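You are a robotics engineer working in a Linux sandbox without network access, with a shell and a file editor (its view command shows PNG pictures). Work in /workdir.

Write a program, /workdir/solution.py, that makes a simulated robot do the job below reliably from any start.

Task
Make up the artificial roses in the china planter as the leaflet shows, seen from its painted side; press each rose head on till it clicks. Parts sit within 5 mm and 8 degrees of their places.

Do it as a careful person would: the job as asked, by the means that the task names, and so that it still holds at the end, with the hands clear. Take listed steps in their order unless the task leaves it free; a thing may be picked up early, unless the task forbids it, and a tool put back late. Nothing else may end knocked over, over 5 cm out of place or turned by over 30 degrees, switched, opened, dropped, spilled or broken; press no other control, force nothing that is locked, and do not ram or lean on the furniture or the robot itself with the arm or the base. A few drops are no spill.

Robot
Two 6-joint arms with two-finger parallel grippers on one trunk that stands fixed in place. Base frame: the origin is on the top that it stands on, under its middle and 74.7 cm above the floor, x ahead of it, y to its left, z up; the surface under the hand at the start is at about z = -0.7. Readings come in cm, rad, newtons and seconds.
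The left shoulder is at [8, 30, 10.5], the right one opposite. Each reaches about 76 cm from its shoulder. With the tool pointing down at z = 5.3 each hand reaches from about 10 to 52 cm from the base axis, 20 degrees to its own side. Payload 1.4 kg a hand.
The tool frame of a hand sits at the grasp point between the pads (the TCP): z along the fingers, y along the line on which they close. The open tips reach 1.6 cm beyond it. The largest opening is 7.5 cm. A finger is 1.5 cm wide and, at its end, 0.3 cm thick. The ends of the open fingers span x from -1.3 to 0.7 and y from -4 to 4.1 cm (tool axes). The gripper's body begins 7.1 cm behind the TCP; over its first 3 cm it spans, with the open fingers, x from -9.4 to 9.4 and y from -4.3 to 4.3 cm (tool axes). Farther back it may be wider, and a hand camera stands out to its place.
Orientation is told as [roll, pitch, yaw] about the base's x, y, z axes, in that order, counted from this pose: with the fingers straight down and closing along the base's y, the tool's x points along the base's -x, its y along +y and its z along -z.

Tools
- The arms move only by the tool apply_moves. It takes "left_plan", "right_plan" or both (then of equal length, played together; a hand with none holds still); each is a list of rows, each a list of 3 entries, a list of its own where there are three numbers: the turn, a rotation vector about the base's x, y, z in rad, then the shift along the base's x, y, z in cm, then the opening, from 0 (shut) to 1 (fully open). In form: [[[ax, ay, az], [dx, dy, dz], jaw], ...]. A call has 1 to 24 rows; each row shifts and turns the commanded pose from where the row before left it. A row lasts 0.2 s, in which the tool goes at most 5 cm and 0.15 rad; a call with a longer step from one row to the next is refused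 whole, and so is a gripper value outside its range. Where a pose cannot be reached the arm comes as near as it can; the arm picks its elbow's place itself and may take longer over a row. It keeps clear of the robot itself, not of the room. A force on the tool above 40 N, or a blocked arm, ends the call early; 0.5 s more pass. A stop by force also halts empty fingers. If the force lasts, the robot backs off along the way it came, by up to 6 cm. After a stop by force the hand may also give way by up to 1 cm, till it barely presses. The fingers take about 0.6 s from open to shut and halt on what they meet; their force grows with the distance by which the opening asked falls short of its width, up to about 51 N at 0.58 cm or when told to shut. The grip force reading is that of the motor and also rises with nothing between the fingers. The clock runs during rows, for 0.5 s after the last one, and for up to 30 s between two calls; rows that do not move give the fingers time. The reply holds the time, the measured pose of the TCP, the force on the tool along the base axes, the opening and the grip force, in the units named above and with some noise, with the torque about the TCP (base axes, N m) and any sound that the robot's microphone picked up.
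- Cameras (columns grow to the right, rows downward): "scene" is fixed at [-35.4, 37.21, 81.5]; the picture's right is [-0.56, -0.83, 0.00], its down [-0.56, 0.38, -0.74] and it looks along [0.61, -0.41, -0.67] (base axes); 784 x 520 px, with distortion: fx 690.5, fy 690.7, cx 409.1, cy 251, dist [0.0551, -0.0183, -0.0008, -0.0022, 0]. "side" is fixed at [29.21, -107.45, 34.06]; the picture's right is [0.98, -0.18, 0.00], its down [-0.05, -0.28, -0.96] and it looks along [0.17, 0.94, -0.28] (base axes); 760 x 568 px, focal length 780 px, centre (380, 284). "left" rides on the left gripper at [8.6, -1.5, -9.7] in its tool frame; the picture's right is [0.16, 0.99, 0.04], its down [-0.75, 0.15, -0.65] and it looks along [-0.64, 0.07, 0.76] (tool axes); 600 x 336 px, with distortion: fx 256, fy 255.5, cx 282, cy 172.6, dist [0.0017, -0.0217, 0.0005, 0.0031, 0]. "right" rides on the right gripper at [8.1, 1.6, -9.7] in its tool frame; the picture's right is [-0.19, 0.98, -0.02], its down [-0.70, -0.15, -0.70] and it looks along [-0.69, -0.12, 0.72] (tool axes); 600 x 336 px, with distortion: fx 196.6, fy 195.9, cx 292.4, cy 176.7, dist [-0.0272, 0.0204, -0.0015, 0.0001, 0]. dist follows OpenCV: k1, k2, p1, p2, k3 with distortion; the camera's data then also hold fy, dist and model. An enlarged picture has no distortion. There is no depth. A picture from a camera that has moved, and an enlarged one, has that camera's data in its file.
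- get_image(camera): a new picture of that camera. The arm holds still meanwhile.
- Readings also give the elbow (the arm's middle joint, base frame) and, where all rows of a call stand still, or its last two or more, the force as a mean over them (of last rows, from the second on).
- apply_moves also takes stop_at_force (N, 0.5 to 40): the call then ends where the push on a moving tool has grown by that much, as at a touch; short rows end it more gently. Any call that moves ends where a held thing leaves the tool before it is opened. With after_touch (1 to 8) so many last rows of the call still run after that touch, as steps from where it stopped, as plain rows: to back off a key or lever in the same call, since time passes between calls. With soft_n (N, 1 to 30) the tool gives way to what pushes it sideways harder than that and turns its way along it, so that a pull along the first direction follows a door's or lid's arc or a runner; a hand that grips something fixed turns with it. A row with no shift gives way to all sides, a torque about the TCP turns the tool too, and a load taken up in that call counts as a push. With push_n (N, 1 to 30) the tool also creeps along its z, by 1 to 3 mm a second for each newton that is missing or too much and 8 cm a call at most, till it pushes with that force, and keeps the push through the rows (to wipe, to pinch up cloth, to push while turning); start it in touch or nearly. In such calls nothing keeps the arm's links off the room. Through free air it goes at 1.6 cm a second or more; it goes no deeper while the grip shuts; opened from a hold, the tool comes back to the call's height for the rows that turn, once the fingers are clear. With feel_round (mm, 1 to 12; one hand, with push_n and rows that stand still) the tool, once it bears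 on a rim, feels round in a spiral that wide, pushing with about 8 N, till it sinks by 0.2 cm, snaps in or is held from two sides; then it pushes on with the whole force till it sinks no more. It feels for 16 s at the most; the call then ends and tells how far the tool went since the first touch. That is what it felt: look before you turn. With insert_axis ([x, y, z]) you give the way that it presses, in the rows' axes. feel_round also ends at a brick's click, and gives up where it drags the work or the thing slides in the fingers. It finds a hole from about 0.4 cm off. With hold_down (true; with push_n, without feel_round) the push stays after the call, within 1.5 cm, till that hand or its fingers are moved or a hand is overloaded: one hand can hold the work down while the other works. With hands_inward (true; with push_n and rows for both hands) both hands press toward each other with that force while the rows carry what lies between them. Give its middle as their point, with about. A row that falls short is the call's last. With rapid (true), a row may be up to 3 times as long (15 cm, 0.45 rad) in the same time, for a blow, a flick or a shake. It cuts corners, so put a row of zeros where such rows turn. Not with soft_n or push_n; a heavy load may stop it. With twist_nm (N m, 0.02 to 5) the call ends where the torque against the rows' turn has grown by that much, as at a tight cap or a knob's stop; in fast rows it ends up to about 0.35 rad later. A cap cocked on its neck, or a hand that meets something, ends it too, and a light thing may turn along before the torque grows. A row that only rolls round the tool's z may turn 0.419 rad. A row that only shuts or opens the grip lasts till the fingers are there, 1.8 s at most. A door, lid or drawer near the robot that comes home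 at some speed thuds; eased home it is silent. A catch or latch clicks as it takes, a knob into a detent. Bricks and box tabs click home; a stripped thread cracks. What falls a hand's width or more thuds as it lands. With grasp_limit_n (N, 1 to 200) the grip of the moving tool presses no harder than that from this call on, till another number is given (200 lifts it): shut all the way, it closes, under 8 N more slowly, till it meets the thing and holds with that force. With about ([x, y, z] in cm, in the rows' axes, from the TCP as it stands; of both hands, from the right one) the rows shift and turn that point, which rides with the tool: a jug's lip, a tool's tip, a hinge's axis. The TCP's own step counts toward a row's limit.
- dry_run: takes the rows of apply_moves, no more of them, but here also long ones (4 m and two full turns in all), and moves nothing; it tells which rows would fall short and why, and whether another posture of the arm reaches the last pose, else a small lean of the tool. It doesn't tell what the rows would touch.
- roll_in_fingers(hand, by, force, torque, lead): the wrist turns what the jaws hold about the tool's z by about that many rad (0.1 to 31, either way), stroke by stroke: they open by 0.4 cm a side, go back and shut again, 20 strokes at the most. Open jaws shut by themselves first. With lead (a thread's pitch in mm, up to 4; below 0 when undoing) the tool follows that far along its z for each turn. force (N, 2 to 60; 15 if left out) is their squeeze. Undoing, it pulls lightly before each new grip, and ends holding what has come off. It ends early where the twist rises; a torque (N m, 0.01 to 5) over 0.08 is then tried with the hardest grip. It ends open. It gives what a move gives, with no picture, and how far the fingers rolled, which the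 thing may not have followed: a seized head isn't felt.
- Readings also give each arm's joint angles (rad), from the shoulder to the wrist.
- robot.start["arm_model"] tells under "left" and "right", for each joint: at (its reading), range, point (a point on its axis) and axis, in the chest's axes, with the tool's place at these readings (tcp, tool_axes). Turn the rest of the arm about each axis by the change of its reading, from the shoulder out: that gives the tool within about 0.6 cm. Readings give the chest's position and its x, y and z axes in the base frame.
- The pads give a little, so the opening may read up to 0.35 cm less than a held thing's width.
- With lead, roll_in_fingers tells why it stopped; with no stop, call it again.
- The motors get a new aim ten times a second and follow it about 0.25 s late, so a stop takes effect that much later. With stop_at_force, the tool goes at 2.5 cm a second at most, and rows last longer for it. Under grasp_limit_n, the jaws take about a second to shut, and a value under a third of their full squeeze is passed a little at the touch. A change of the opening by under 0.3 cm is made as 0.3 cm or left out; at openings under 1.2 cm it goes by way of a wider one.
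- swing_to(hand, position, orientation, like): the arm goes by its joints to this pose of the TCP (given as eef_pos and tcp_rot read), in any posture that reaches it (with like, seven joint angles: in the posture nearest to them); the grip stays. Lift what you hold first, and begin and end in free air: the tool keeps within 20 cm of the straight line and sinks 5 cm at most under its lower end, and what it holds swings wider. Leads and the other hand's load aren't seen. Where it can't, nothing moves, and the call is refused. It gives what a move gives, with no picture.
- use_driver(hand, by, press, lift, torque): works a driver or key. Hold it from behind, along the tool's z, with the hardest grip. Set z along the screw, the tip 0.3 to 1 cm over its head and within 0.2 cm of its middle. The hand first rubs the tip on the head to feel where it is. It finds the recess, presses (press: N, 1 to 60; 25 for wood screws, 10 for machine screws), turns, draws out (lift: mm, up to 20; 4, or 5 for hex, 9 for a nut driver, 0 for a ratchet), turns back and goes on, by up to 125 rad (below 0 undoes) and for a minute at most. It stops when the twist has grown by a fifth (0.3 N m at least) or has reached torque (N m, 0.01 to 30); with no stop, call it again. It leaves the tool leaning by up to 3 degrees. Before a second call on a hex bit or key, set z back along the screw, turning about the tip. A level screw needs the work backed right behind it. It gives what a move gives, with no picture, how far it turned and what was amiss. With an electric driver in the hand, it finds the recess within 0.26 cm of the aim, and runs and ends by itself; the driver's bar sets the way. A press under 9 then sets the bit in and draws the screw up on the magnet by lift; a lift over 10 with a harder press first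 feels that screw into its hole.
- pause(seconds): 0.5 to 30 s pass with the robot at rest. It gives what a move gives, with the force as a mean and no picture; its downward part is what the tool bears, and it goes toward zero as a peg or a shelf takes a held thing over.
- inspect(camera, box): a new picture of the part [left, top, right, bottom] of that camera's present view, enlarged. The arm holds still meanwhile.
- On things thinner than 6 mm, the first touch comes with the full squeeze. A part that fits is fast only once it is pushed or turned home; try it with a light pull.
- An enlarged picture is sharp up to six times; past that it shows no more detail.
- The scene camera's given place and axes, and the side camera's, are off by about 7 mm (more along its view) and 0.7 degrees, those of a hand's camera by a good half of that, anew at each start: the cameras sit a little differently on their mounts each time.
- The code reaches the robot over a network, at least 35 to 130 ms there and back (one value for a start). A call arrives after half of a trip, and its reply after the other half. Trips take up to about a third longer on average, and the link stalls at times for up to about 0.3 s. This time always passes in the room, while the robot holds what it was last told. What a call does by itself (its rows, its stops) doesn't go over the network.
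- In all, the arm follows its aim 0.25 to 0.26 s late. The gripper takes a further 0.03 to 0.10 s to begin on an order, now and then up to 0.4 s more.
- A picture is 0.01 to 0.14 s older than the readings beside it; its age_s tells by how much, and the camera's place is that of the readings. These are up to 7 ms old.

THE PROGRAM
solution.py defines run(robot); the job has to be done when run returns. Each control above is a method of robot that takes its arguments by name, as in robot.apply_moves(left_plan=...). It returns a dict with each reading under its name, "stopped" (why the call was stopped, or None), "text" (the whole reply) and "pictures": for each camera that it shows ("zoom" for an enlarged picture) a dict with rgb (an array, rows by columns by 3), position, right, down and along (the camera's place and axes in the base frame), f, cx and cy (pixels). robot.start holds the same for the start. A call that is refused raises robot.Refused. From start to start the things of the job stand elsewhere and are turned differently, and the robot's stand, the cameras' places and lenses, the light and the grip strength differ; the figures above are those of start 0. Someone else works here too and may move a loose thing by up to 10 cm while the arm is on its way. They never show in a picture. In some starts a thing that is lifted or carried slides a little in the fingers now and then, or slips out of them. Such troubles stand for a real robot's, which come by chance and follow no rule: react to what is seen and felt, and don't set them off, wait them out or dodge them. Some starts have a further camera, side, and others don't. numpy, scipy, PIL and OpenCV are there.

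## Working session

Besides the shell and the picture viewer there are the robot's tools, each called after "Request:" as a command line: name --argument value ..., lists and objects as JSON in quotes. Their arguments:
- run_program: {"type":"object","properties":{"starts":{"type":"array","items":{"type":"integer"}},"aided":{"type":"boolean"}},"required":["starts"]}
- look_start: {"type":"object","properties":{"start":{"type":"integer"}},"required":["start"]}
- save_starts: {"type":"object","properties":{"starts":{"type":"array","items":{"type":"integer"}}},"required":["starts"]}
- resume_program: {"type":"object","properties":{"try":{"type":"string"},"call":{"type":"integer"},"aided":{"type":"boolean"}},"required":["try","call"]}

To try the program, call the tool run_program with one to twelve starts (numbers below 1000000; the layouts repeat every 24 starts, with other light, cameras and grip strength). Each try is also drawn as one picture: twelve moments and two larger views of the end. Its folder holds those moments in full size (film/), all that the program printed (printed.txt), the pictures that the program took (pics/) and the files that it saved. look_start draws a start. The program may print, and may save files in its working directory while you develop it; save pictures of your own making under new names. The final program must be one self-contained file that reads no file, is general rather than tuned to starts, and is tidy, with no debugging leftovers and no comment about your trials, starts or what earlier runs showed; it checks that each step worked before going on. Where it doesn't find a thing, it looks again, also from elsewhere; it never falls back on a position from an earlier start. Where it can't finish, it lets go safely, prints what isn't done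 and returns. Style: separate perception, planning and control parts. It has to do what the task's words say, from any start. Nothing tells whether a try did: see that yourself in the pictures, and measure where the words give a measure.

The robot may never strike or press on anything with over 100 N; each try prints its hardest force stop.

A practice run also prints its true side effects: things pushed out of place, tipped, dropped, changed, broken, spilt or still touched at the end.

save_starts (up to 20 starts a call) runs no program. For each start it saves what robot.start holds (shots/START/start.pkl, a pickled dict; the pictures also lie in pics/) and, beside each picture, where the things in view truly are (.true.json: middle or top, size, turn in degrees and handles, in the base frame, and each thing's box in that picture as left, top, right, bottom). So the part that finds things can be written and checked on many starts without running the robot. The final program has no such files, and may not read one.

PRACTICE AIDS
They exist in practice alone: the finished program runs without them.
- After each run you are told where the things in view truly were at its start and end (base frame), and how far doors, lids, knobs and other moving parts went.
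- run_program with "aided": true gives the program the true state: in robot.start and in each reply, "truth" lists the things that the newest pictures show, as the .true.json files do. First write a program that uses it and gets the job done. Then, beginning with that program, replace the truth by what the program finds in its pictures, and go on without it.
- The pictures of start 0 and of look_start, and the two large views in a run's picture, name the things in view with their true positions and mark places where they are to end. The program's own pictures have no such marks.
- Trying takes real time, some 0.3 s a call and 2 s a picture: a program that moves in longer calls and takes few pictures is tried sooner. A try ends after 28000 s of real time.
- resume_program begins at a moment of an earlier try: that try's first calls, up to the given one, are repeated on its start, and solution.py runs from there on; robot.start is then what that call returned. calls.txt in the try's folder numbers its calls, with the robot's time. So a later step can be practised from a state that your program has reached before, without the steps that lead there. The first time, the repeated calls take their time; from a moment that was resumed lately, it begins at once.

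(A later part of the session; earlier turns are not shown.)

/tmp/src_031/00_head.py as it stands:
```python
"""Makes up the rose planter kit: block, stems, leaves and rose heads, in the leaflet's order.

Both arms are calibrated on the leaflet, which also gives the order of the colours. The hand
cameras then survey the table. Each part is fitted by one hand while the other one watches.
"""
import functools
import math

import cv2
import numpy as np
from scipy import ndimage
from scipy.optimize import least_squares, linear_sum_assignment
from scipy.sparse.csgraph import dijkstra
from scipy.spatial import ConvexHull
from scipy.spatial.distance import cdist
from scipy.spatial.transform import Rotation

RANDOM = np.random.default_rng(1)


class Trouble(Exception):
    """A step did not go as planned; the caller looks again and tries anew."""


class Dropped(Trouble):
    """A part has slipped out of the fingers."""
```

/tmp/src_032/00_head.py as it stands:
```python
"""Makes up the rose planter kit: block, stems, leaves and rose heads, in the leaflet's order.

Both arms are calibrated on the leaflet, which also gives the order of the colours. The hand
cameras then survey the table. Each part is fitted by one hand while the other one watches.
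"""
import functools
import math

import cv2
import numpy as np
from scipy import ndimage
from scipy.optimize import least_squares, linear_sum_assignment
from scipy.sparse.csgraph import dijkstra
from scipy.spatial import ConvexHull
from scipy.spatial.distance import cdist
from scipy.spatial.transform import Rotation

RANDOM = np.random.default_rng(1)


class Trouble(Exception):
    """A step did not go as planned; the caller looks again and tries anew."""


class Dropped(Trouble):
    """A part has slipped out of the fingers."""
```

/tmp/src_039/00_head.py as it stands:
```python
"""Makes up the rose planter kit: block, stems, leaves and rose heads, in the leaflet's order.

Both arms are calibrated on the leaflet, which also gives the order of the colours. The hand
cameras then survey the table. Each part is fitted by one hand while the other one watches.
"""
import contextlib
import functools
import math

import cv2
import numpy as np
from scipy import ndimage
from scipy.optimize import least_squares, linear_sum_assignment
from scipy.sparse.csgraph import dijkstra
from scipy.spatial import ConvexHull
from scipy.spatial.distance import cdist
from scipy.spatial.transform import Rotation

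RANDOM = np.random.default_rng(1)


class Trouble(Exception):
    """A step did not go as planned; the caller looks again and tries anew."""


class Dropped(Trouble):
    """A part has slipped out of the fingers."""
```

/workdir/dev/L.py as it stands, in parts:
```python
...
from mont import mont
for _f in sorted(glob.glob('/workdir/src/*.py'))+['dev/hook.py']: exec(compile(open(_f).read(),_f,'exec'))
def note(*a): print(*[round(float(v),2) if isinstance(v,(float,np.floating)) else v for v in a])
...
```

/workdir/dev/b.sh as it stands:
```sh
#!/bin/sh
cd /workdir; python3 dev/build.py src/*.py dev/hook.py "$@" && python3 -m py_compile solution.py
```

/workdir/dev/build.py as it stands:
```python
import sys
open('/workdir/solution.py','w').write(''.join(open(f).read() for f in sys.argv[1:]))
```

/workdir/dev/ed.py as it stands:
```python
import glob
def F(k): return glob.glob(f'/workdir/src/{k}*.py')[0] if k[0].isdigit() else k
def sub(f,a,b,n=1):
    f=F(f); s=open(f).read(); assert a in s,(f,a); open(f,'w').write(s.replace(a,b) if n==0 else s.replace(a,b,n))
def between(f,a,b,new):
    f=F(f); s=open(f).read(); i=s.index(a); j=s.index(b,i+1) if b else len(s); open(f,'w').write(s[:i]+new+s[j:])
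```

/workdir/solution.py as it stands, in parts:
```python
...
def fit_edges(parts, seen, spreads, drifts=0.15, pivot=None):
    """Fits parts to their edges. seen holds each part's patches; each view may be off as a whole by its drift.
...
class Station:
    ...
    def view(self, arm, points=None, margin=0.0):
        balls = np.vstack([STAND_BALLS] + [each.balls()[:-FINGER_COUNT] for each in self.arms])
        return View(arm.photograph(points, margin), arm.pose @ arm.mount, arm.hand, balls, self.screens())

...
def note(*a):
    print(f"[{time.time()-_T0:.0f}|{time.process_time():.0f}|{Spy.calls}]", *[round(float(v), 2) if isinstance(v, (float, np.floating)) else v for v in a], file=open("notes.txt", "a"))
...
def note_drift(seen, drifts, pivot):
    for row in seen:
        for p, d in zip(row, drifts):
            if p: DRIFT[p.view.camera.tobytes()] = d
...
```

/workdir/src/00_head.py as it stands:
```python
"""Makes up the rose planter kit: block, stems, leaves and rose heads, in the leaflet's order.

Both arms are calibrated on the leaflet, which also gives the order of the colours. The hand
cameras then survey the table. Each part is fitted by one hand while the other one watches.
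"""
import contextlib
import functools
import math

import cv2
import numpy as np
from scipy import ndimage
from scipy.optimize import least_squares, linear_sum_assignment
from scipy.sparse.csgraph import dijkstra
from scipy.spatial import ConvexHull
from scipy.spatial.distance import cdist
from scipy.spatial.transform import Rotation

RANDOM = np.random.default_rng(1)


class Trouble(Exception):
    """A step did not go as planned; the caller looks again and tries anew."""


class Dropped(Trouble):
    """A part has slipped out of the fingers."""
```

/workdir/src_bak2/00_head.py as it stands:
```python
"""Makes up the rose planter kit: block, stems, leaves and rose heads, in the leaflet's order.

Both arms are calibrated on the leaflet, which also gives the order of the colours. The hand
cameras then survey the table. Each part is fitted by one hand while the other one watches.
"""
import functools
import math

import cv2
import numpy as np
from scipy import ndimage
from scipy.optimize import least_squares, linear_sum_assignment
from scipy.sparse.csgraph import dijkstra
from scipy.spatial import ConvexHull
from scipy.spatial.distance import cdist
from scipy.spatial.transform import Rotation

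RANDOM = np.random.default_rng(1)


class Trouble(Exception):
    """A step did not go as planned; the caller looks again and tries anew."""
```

```bash
cd /workdir && cat src/70_inspect.py; grep -n "note" src/[0-4]*.py
```

```text
class Inspector:
    """Finds the parts with the hands' cameras, and keeps their poses up to date."""

    SURE = 0.5          # share of a part that has to show its colour for a fit to count
    DOUBTS = {"planter": doubt(0.8, 0.6, 0.0, 0.06, 0.02), "block": doubt(0.8, 0.6, 0.02, 0.06, 0.02),
              "stem": doubt(0.5, 0.6, 0.04, 0.05), "leaf": doubt(0.7, 0.6, 0.06, 0.1), "rose": doubt(0.7, 0.6, 0.06, 0.1)}
    HELD_DOUBTS = {"block": doubt(0.4, 0.4, 0.04, 0.02), "stem": doubt(0.25, 0.35, 0.06),
                   "leaf": doubt(0.3, 0.3, 0.1, 0.08), "rose": doubt(0.35, 0.35, 0.1)}
    BASE_DOUBTS = {"planter": doubt(0.4, 0.3, 0.0, 0.015), "block": doubt(0.3, 0.3, 0.004, 0.012),
                   "stem": doubt(0.45, 0.3, 0.02)}
    JOINT_ELEVATIONS = {"block": (0.25, 0.8), "stem": (0.4, 0.85), "leaf": (0.0, 0.5), "rose": (-0.05, 0.35)}

    def __init__(self, station, leaflet):
        self.station = station
        views = station.overview(station.table, 14)
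        self.palette = Palette({hand: np.median(whites, axis=0) for hand, whites in leaflet.whites.items()}, views)
        for more in (8, 8, 0):
            survey = Survey(views, self.palette, station.table)
            parts, unsure = survey.find_kit(leaflet.floor)
            if not (unsure and more):
                break
            views += station.overview(station.table, more)
        station.parts, station.floor = parts, parts[0].foot[2]
        station.table = station.table[within(survey.region, station.table, -3.0)]
        station.fixtures.update(rack=rack_solid(rack_round(parts[2:7], station.floor), parts[0].scale),
                                wall=wall_solid(leaflet.sheet, parts))

    def take_stock(self):
        """Looks closely at every part; the planter and the block give the kit's size and the table's height."""
        station = self.station
        planter, block = station.parts[:2]
        self.locate(planter), self.locate(block)
        station.floor, scale = np.mean([(part.foot[2], part.scale) for part in (planter, block)], axis=0)
        for part in station.parts:
            part.scale = scale
        if self.painted_side(planter) > 0:
            planter.pose = planter.pose @ pose(rot_z(math.pi))
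        station.parts[2:7] = self.racked_stems(station.parts[2:7])
        for part in [part for part in station.parts[2:] if not self.examine(part)]:
            self.locate(part)

    def racked_stems(self, stems):
        """The stems in the rack, told apart in views from beside it."""
        station, scale, views = self.station, stems[0].scale, []
        rack = rack_round(stems, station.floor)
        tips = apply(rack, scale * grid(RACK_HOLES, [0], [7.0, 20.0]))
        for low, high in ((0.05, 0.45), (0.3, 0.8), (0.1, 0.6), (0.3, 1.0)):
            beside = [apply(rack, 99 * ALONG)] + [view.eye for view in views[-1:]]
            views += filter(None, [station.look_at(tips, 2.0, (low, high), beside, stems)])
            if len(views) > 1:
                clear, found = Survey(views, self.palette, tips).stems_in(rack, scale)
                if clear > 0.35:
                    station.fixtures["rack"] = rack_solid(rack_round(found, station.floor), scale)
                    return found
        return stems

    def painted_side(self, planter):
        """The sign of the planter's y on its painted side."""
        station, eyes = self.station, []
        near = -np.sign(planter.pose[:3, 1] @ planter.foot)
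        for side in (near, -near) * 3:
            face = planter.at(grid(np.linspace(-5, 5, 60), [side * (PLANTER[1] / 2 + 0.05)], np.linspace(1.6, 4.0, 12)))
            view = station.look_at(face[::53], 1.5, (0.15, 0.95), [planter.at(ALONG * 99), *eyes[-1:]])
            if view:
                shown, middle = view.shows(face, 2, station.wedges()), face.mean(0)
                detail = view.pixels_per_cm(middle) * side * unit(view.eye - middle) @ planter.pose[:3, 1]
                if shown.mean() > 0.4 and detail > 6:
                    paint = sample(np.float32(self.palette.mask(view, "paint")), view.project(face[shown])[None]).mean()
                    note("paint", side, near, paint, detail)
                    if not 0.01 < paint < 0.04:
                        return side if paint > 0.02 else -side
                eyes.append(view.eye)
        raise Trouble("the planter's painted side could not be told")

    def fit(self, part, views, spread, guesses=None):
        """Fits a part to views. If they do not bear it out, it is left as it was."""
        before = part.pose, part.scale
        if place_part(part, views, self.palette, self.station.wedges([part]), spread, guesses) > self.SURE:
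            return True
        part.pose, part.scale = before
        return False

    def examine(self, part):
        """Looks at a part from two sides; tells whether it is about where it was believed to be."""
        station, views = self.station, []
        lying = is_lying(part, station.floor)
        for elevation in ((0.6, 1.25), (0.15, 0.7)) if lying else ((0.1, 0.8), (0.1, 0.6)):
            sight = [view.eye for view in views], [part]
            view = (station.look_at(part.extent(), 3.0, elevation, *sight)
                    or station.look_at(part.extent(), 3.0, (-0.4, 1.5), *sight))
            views += [view] if view else []
        return self.fit(part, views, self.DOUBTS[part.kind], resting_poses(part, station.floor))

    def search(self, part, radius):
        """Looks over the table within a radius of a lost part, and puts it where it most likely is."""
        station = self.station
        cells = station.table[length((station.table - part.middle)[:, :2]) < radius]
        if len(cells) < 8:
            return
        survey = Survey(station.overview(cells, min(5 + len(cells) // 25, 14)), self.palette, cells)
        survey.hide([other for other in station.parts if other is not part])
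        spread = self.DOUBTS[part.kind]
        found = [survey.find(part.name, station.floor, part.scale, spread, rest) for rest in REST_POSES[part.kind][:3]]
        part.pose = max(found, key=lambda item: item[0])[1].pose

    def locate(self, part):
        """Makes sure of a part's pose, and searches for it if it has gone."""
        for radius in (0, 18, 200, 200):
            if radius:
                self.search(part, radius)
            if self.examine(part):
                return
        raise Trouble(f"the {part.name} was not found")

    def retrace(self, step):
        """Finds a part that was let go or lost; if that was over its base, it has most likely sunk to its seat."""
        part, before = step.part, step.part.pose
        if step.offset < 3:
            part.pose = step.seat
            if self.examine(part):
                return
            part.pose = before
        self.locate(part)

    def track(self, planter, mounted):
        """Makes sure of the planter's pose; if it has moved, the parts mounted in it go with it."""
        before, corners = planter.pose, planter.extent()
        self.locate(planter)
        if planter.pose[:3, 0] @ before[:3, 0] < 0:
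            planter.pose = planter.pose @ pose(rot_z(math.pi))
        if length(planter.extent() - corners).max() < 0.8:
            planter.pose = before
        for part in mounted:
            part.pose = planter.pose @ inverse(before) @ part.pose

    def confirm(self, arm, part):
        """Checks that a part still lies before the hand, and corrects its place across the fingers."""
        station, before, middle = self.station, part.pose, part.middle
        view = station.view(arm, part.extent(), 2.5)
        if view.shows(np.vstack([part.extent(), middle]), 0, station.wedges([part])).mean() < 0.3:
            return
        spread = doubt(0.6, 0.2, 0.01, 0.05)
        if not self.fit(part, [view], spread) or length(part.middle - middle) > 1.0:
            raise Trouble(f"the {part.name} is not where it was")
        closing = arm.pose[:3, 1]
        note("  confirm", (part.middle - middle) @ arm.pose[:3, :3])
        part.pose = shifted(before, closing * (closing @ (part.middle - middle)))

    def watch(self, arm, step):
        """Finds a held part and its base in the same pictures, with the other hand brought up to look on."""
        station, part, base = self.station, step.part, step.base
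        points, before = self.joint_points(step), (part.pose, base.pose)
        views = [station.view(arm, points, 1.5)]
        eyes = [view.eye for view in views if view.shows(points).mean() > 0.4]
        for widen in (1, 1, 2, 3):
            view = station.look_at(points, 1.5, self.JOINT_ELEVATIONS[part.kind], eyes, [part, base])
            view = view or station.look_at(points, 1.5, (-0.1, 1.1), eyes, [part, base])
            if view:
                views.append(view), eyes.append(view.eye)
            if len(eyes) > 1:
                part.pose, base.pose = before
                eyes = self.fit_joint(arm, step, views, widen)
                if self.crossing(eyes, step.mouth) > 0.35:
                    return arm.hold(part)
        part.pose, base.pose = before
        raise Trouble(f"the {part.name} could not be seen over the {base.name}")

    def measure(self, arm, step):
        """Looks again at a held part and its base. Tells whether both were seen."""
        station, points, before = self.station, self.joint_points(step), (step.part.pose, step.base.pose)
        views = [station.view(each, points, 1.0) for each in station.arms]
        eyes = self.fit_joint(arm, step, views, 0)
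        if self.crossing(eyes, step.mouth) < 0.35 and step.sunk < 0:
            view = station.look_at(points, 1.0, self.JOINT_ELEVATIONS[step.part.kind], eyes, [step.part, step.base])
            if view:
                step.part.pose, step.base.pose = before
                eyes = self.fit_joint(arm, step, views + [view], 0)
        if not eyes:
            step.part.pose, step.base.pose = before
        arm.hold(step.part)
        return bool(eyes)

    @staticmethod
    def joint_points(step):
        if step.part.kind == "block":
            return np.vstack([step.part.extent(), step.base.extent()])
        low = 0.1 if step.part.kind == "stem" else -1.5 - max(step.sunk, 0)
        return np.vstack([step.mouth + ring(0.7, z, 4)[1:] for z in np.linspace(low, max(1 - step.sunk, low + 2), 3)])

    @staticmethod
    def crossing(eyes, point):
        """The sine of the widest angle, seen from above, at which two eyes' lines of sight cross at a point."""
        bearings = np.array([bearing(eye - point) for eye in eyes])
        return np.abs(np.sin(bearings[:, None] - bearings)).max(initial=0.0)

    def fit_joint(self, arm, step, views, widen):
        """Fits a held part and its base, after a search if widen > 0. Gives the eyes of the views that show both."""
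        part, base, wedges = step.part, step.base, self.station.wedges
        spreads = [self.HELD_DOUBTS[part.kind], self.BASE_DOUBTS[base.kind]]
        if widen:
            for thing, spread, pivot in zip((part, base), spreads, (arm.pose[:3, 3], step.mouth)):
                seen = patches(thing, views, self.palette, wedges([thing]), widen, 8 if part.kind == "block" else 14)
                slides = (0, -1.2, 1.2, -2.4, 2.4, -3.6, 3.6) if part.kind == "block" else (0,)
                guesses = shifted(thing.pose, np.outer(slides, thing.pose[:3, 0]))
                search_guesses(thing, [patch for patch in seen if patch], guesses, widen * spread, widen * spread, pivot)
        spreads = [np.minimum(spread, doubt(0.2, 0.2, 0.05, 0.05)) for spread in spreads]
        seen = [patches(thing, views, self.palette, wedges([thing]), 0.3, 16 if part.kind == "block" else 35)
                for thing in (part, base)]
        drifts = [0.04 if view.hand == arm.hand else 0.35 for view in views]
        support, cov = fit_edges([part, base], seen, spreads, drifts, step.mouth)
        note("  joint", widen, support.ravel(), [round(float(colour_share(s)), 2) for s in seen], "rel", part.foot - step.mouth, "tilt", part.axis[:2], base.axis[:2], "twist", step.twist,
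             "sd", np.sqrt(np.diag(cov)[3:6] + np.diag(cov)[10:13] - 2 * np.diag(cov[3:6, 10:13])), "slip", apply(inverse(arm.pose), part.foot) - arm.grip[:3, 3], "cross", self.crossing([v.eye for v in views], step.mouth))
        return [view.eye for view, share in zip(views, support.min(0)) if share > 0.3]

    def check(self, step):
        """Finds a part that was let go at its seat, first from where the hands are."""
        part = step.part
        views = [self.station.view(arm, part.extent(), 1.5) for arm in self.station.arms]
        if not (self.fit(part, views, self.DOUBTS[part.kind] * [1, 1, 1, 0.5, 0.5, 0.5, 0.01]) and step.seated):
            self.retrace(step)
        if part.kind == "stem" and step.seated:
            self.station.stem_axes.append(part.axis)
        note("check", part.name, "offset", step.offset, "high", step.depth - step.sunk, "twist", step.twist, step.seated)

    def is_askew(self, step):
        """Looks slantwise into the finished row from two sides, to see if a leaf has turned or its stem leans."""
        station, leaf, stem, views = self.station, step.part, step.base, []
        points = np.vstack([np.linspace(stem.at((BLOCK[2] + 0.5) * UP), stem.top - 1.5 * UP, 8), leaf.extent()])
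        beside = [step.planter.at(99 * ALONG), step.planter.at(99 * ACROSS)]
        for elevation in ((0.05, 0.45), (0.05, 0.45), (0.0, 0.8)):
            view = station.look_at(points, 1.5, elevation, beside, [stem, leaf]) if len(views) < 2 else None
            if view:
                views, beside[1] = views + [view], view.eye
        stem.pose = turned(stem.pose, rot_between(stem.axis, station.plumb), step.pivot)
        self.fit(stem, views, doubt(0.25, 0.0, 0.022))
        leaf.pose = step.seat
        if not self.fit(leaf, views, doubt(0.1, 0.25, 0.04, 0.15), resting_poses(leaf, station.floor)):
            self.examine(leaf)
        note("askew", step.base.name, step.along, "twist", step.twist, "lean", np.round(1000 * (step.base.axis - self.station.plumb)[:2]), self.crossing([v.eye for v in views], stem.top))
        return abs(step.twist) > 0.1 or station.leans(stem)
src/25_leaflet.py:187:    note("misfit", np.sort(misfit.ravel())[[len(misfit) // 2, -2, -1]], len(misfit), x[7:13] * 1000, x[29:35] * 1000)
src/30_colour.py:31:    note("colours", misfit, colours)
src/32_fit.py:158:    note("  guesses", part.name, np.array([r[0] for r in results])) if len(results) > 1 else None
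src/32_fit.py:216:    note_drift(seen, total[first:].reshape(-1, 2), pivots[0])
src/32_fit.py:230:        note("  place", part.name, score, colour_share(seen), part.foot, part.axis)
src/32_fit.py:233:    note("  place", part.name, score, support, colour_share(seen), part.foot, part.axis)
src/34_survey.py:94:        note(name, [round(float(w), 2) for w, _ in places], [round(float(w), 2) for w, _ in found])
src/34_survey.py:112:        note("stems", np.array(tips)[:, :3].round(1).ravel(), order[1])
src/34_survey.py:128:        note("redness", redness)
```

```bash
cd /workdir && sed -n 145,261p src/32_fit.py; sed -n 178,192p src/25_leaflet.py; sed -n 20,34p src/30_colour.py
```

```text
            root = np.linalg.cholesky(1.3 * np.cov(best.T) + np.diag(0.04 * spread) ** 2)
        displace(part, mean, pivot)
        total, pivot = total + mean, pivot + mean[3:6]
    return score


def search_guesses(part, seen, guesses, spread, wider, pivot=None):
    """Moves a part to the best pose near any of the guesses, of which the first is the most likely. Gives the score."""
    results, scale = [], part.scale
    for k, guess in enumerate(guesses):
        part.pose, part.scale = guess, scale
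        score = search_pose(part, seen, wider if k else spread, pivot)
        results.append((score - 0.05 * (k > 0), part.pose, part.scale))
    note("  guesses", part.name, np.array([r[0] for r in results])) if len(results) > 1 else None
    score, part.pose, part.scale = max(results, key=lambda result: result[0])
    return score


def search_drift(seen, drift):
    """The shift across the line of sight, of about drift cm at most, that best lays parts on one view's patches."""
    moves = grid(*[np.linspace(-2.5 * drift, 2.5 * drift, 3 + 2 * int(30 * drift))] * 2)
    scores = -0.03 * (length(moves) / drift) ** 2
    for patch in filter(None, seen):
        points, weights = patch.probes(0.1)
        if len(points):
            pixels = patch.view.project(points + (moves @ patch.view.camera[:3, :2].T)[:, None])
            scores += sample(blur(patch.maps, 0.08 * patch.detail), pixels).reshape(len(moves), -1) @ weights.ravel()
    return moves[scores.argmax()]


def fit_edges(parts, seen, spreads, drifts=0.15, pivot=None):
    """Fits parts to their edges. seen holds each part's patches; each view may be off as a whole by its drift.

    Gives the share of each part's edges found in each view, and the covariance of all parts' changes.
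    """
    count = len(seen[0])
    drifts = np.full(count, drifts)
    pivots = [part.middle if pivot is None else pivot for part in parts]
    prior = np.r_[np.concatenate(spreads), np.repeat(drifts, 2)] ** -2.0
    first = 7 * len(parts)
    total = np.concatenate([np.zeros(first), *map(search_drift, zip(*seen), drifts)])
    for window in (0.3, 0.15, 0.07, 0.03):
        rows, misses, weights, noise, owners = [], [], [], [], []
        for (i, j), patch in np.ndenumerate(np.array(seen, object)):
            if patch is None:
                continue
            view, drift = patch.view, slice(first + 2 * j, first + 2 * j + 2)
            detail = view.pixels_per_cm(pivots[0])
            points, normals, found, worth, errors = patch.match(total[drift] * detail, window)
            local = apply(inverse(view.camera), points)
            pull = np.c_[normals, -(normals * local[:, :2]).sum(1) / local[:, 2]] * view.f / local[:, 2:]
            pull, lever = pull @ view.camera[:3, :3].T / detail, points - pivots[i]
            rows.append(np.zeros((len(points), len(prior))))
            rows[-1][:, 7 * i:7 * i + 7] = np.c_[np.cross(lever, pull), pull, (lever * pull).sum(1)]
            rows[-1][:, drift] = normals
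            misses.append((((found - view.project(points)) / detail - total[drift]) * normals).sum(1))
            weights.append(worth)
            noise.extend(errors)
            owners += [i * count + j] * len(points)
        if not owners:
            return np.zeros((len(parts), count)), np.diag(1 / prior)
        rows, misses, weights, noise = np.vstack(rows), np.concatenate(misses), np.concatenate(weights), np.array(noise)
        step = np.zeros(len(prior))
        for tolerance in (8, 3, 1.5, 1, 1):
            trust = weights / (1 + ((misses - rows @ step) / (tolerance * noise)) ** 2) / (1.5 * noise) ** 2
            normal = rows.T * trust @ rows + np.diag(prior)
            step = np.linalg.solve(normal, rows.T * trust @ misses - prior * total)
        for i, part in enumerate(parts):
            displace(part, step[7 * i:7 * i + 7], pivots[i])
            pivots[i] = pivots[i] + step[7 * i + 3:7 * i + 6]
        total += step
    note_drift(seen, total[first:].reshape(-1, 2), pivots[0])
    agree = (weights > 0.25) & (np.abs(misses - rows @ step) < 1.5 * noise)
    found, sought = (np.bincount(owners, values, len(parts) * count) for values in (agree, None))
    return (found / (sought + 3)).reshape(len(parts), count), np.linalg.inv(normal)


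def place_part(part, views, palette, wedges, spread, guesses=None):
    """Fits a part to views, from the best of some guesses at its pose. Gives the share of it that is borne out."""
    coarse, fine = (8, 16) if part.kind in ("planter", "block") else (12, 35)
    seen = [patch for patch in patches(part, views, palette, wedges, 2 * spread[3], coarse) if patch]
    wider = np.maximum(spread, doubt(0, 0, 0.2, 0.2))
    score = search_guesses(part, seen, [part.pose] if guesses is None else guesses, spread, wider)
    seen = patches(part, views, palette, wedges, 0.3, fine)
    if part.kind == "rose" or not seen:
        note("  place", part.name, score, colour_share(seen), part.foot, part.axis)
        return max(colour_share(seen), score - 0.15)
    support = fit_edges([part], [seen], [np.minimum(spread, doubt(0.3, 0.3, 0.06, 0.06, 0.02))])[0][0]
    note("  place", part.name, score, support, colour_share(seen), part.foot, part.axis)
    return min(colour_share(seen), max(support) - 0.08)


def colour_share(seen):
    """How much of a part has its colour, in the worst of the patches that should show it."""
    covers = [patch.cover() for patch in seen if patch]
    most = max([shown for shown, _ in covers], default=0.0)
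    return min([found / shown for shown, found in covers if shown > max(0.4 * most, 0.05)], default=0.0)


def is_lying(part, floor):
    return bool(part.middle[2] < floor + 3.6)


def resting_poses(part, floor):
    """The part's pose, and then the other ways in which it might rest there."""
    poses = [part.pose]
    if not is_lying(part, floor):
        turns = {"block": np.outer((-0.17, 0.17), part.pose[:3, 1]), "leaf": np.outer(np.arange(0.4, 3, 0.4), part.axis)}
        return poses + [turned(part.pose, rot_exp(turn), part.middle) for turn in turns.get(part.kind, ())]
    if part.kind == "stem":
        return [part.pose, part.pose, turned(part.pose, rot_z(math.pi), part.middle)]
    for rest in REST_POSES[part.kind]:
        R = rot_z(bearing(part.pose[:3, 0])) @ rest
        if angle_between(R[:, 2], part.axis) > 0.3:
            foot = part.middle - R[:, 2] * part.scale * part.shape.bulk[0]
            poses.append(pose(R, np.r_[foot[:2], floor - part.scale * (part.shape.corners @ R[2]).min()]))
    return poses
            miss = inverse(sheet @ small_pose(x[:6])) @ cameras @ measured[own]
            rows[own] = np.c_[rot_log(miss[:, :3, :3]) / 0.002, (apply(miss, middle) - middle) / 0.08]
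        return rows

    weights = np.ones((len(seen), 1))
    for _ in range(3):
        x = gauss_newton(lambda x: np.r_[(weights * errors(x)).ravel(), x / spread], len(spread))
        misfit = np.sqrt((errors(x) ** 2).mean(1, keepdims=True))
        weights = 1 / np.maximum(misfit / 1.6, 1) ** 2
    note("misfit", np.sort(misfit.ravel())[[len(misfit) // 2, -2, -1]], len(misfit), x[7:13] * 1000, x[29:35] * 1000)
    sheet = sheet @ small_pose(x[:6])
    level = pose(rot_between(sheet[:3, 2], sheet_pose(np.zeros(3), bearing(sheet[:3, 2]))[:3, 2]))
    return unpack(x, level), level @ sheet, 1 + x[6]




def read_colours(flat, white):
    """The roses' colours from left to right in a flattened picture of the leaflet, or None."""
    tone, readings = blur(tones(flat, white), 0.3 * SHEET_DETAIL), []
    for dx, dy, stretch in grid(np.linspace(-1, 1, 11), np.linspace(-0.8, 0.8, 9), [-0.05, 0, 0.05]):
        places = (SHEET_ROSES + stretch * (SHEET_ROSES - SHEET_ROSES[2]))[:, :2] + [dx, dy]
        costs = cdist(sample(tone, places[None] * SHEET_DETAIL)[0, :, :2], PRINTED_TONES)
        pairs = linear_sum_assignment(costs ** 2)
        readings.append((costs[pairs].mean(), [ROSE_COLOURS[k] for k in pairs[1]]))
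    misfit, colours = min(readings)
    note("colours", misfit, colours)
    return colours if misfit < 0.3 else None
```

```bash
cd /workdir && grep -n "fit_edges" src/*.py && python3 - <<'E'
exec(open('dev/ed.py').read())
sub('32','''    Gives the share of each part's edges found in each view, and the covariance of all parts' changes.
''','''    Gives the share of each part's edges that was found in each view.
''')
sub('32',"            return np.zeros((len(parts), count)), np.diag(1 / prior)\n","            return np.zeros((len(parts), count))\n")
sub('32',"    note_drift(seen, total[first:].reshape(-1, 2), pivots[0])\n","")
sub('32',".reshape(len(parts), count), np.linalg.inv(normal)\n",".reshape(len(parts), count)\n")
sub('32',"0.06, 0.06, 0.02))])[0][0]\n","0.06, 0.06, 0.02))])[0]\n")
sub('32','''    note("  guesses", part.name, np.array([r[0] for r in results])) if len(results) > 1 else None\n''',"")
sub('70',"        support, cov = fit_edges(","        support = fit_edges(")
sub('70','''"twist", step.twist,
             "sd", np.sqrt(np.diag(cov)[3:6] + np.diag(cov)[10:13] - 2 * np.diag(cov[3:6, 10:13])), "slip"''','''"twist", step.twist, "slip"''')
E
cat > dev/clean.py <<'E'
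"""Builds the final solution.py: src without the notes; lists unused names and long lines."""
import ast, glob, re, collections
text = ''.join(open(f).read() for f in sorted(glob.glob('/workdir/src/*.py')))
lines = text.split('\n'); drop = set()
for n in ast.walk(ast.parse(text)):
    if isinstance(n, ast.Expr) and isinstance(n.value, ast.Call) and getattr(n.value.func, 'id', '') == 'note':
        drop |= set(range(n.lineno - 1, n.end_lineno))
lines = [l for k, l in enumerate(lines) if k not in drop]
for n in ast.walk(ast.parse('\n'.join(lines))):
    if isinstance(n, ast.ExceptHandler) and n.name and not any(isinstance(m, ast.Name) and m.id == n.name for b in n.body for m in ast.walk(b)):
        lines[n.lineno - 1] = lines[n.lineno - 1].replace(' as ' + n.name, '')
text = re.sub(r'\n{4,}', '\n\n\n', '\n'.join(lines)).rstrip() + '\n'
open('/workdir/solution.py', 'w').write(text)
tree = ast.parse(text)
loads = collections.Counter([n.id for n in ast.walk(tree) if isinstance(n, ast.Name) and isinstance(n.ctx, ast.Load)] + [n.attr for n in ast.walk(tree) if isinstance(n, ast.Attribute) and isinstance(n.ctx, ast.Load)])
defs = {n.name for n in ast.walk(tree) if isinstance(n, (ast.FunctionDef, ast.ClassDef))} | {n.id for n in ast.walk(tree) if isinstance(n, ast.Name) and isinstance(n.ctx, ast.Store)} | {n.attr for n in ast.walk(tree) if isinstance(n, ast.Attribute) and isinstance(n.ctx, ast.Store)} | {(a.asname or a.name) for n in ast.walk(tree) if isinstance(n, (ast.Import, ast.ImportFrom)) for a in n.names}
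print('unused:', sorted(d for d in defs if not loads[d] and not d.startswith('_')))
import builtins
args = {a.arg for n in ast.walk(tree) if isinstance(n, ast.arguments) for a in n.args + n.kwonlyargs + [x for x in (n.vararg, n.kwarg) if x]} | {n.name for n in ast.walk(tree) if isinstance(n, ast.ExceptHandler)}
print('undefined:', sorted({n.id for n in ast.walk(tree) if isinstance(n, ast.Name)} - defs - args - set(dir(builtins))))
for f in ast.walk(tree):
    if isinstance(f, ast.FunctionDef):
        st = {n.id for n in ast.walk(f) if isinstance(n, ast.Name) and isinstance(n.ctx, ast.Store)} | {a.arg for a in f.args.args}
        ld = {n.id for n in ast.walk(f) if isinstance(n, ast.Name) and isinstance(n.ctx, ast.Load)}
        if st - ld - {'_', 'self'}: print('locals', f.name, st - ld - {'_', 'self'})
L = text.split('\n'); print(len(L), 'lines; over 120:', sum(len(l) > 120 for l in L), 'max', max(map(len, L)))
E
python3 dev/clean.py; grep -n "note" solution.py
```

```text
src/32_fit.py:175:def fit_edges(parts, seen, spreads, drifts=0.15, pivot=None):
src/32_fit.py:232:    support = fit_edges([part], [seen], [np.minimum(spread, doubt(0.3, 0.3, 0.06, 0.06, 0.02))])[0][0]
src/34_survey.py:140:            fit_edges([part], [patches(part, self.best_views(part), self.palette, [], 0.5, 16)],
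src/70_inspect.py:212:        support, cov = fit_edges([part, base], seen, spreads, drifts, step.mouth)
unused: ['least_squares']
undefined: []
locals plan_survey {'row'}
2924 lines; over 120: 14 max 130
```

```bash
cd /workdir && sed -i 's/from scipy.optimize import least_squares, linear_sum_assignment/from scipy.optimize import linear_sum_assignment/' src/00_head.py && cp -r src /tmp/src_043 && dev/b.sh
```

```text
(no output)
```

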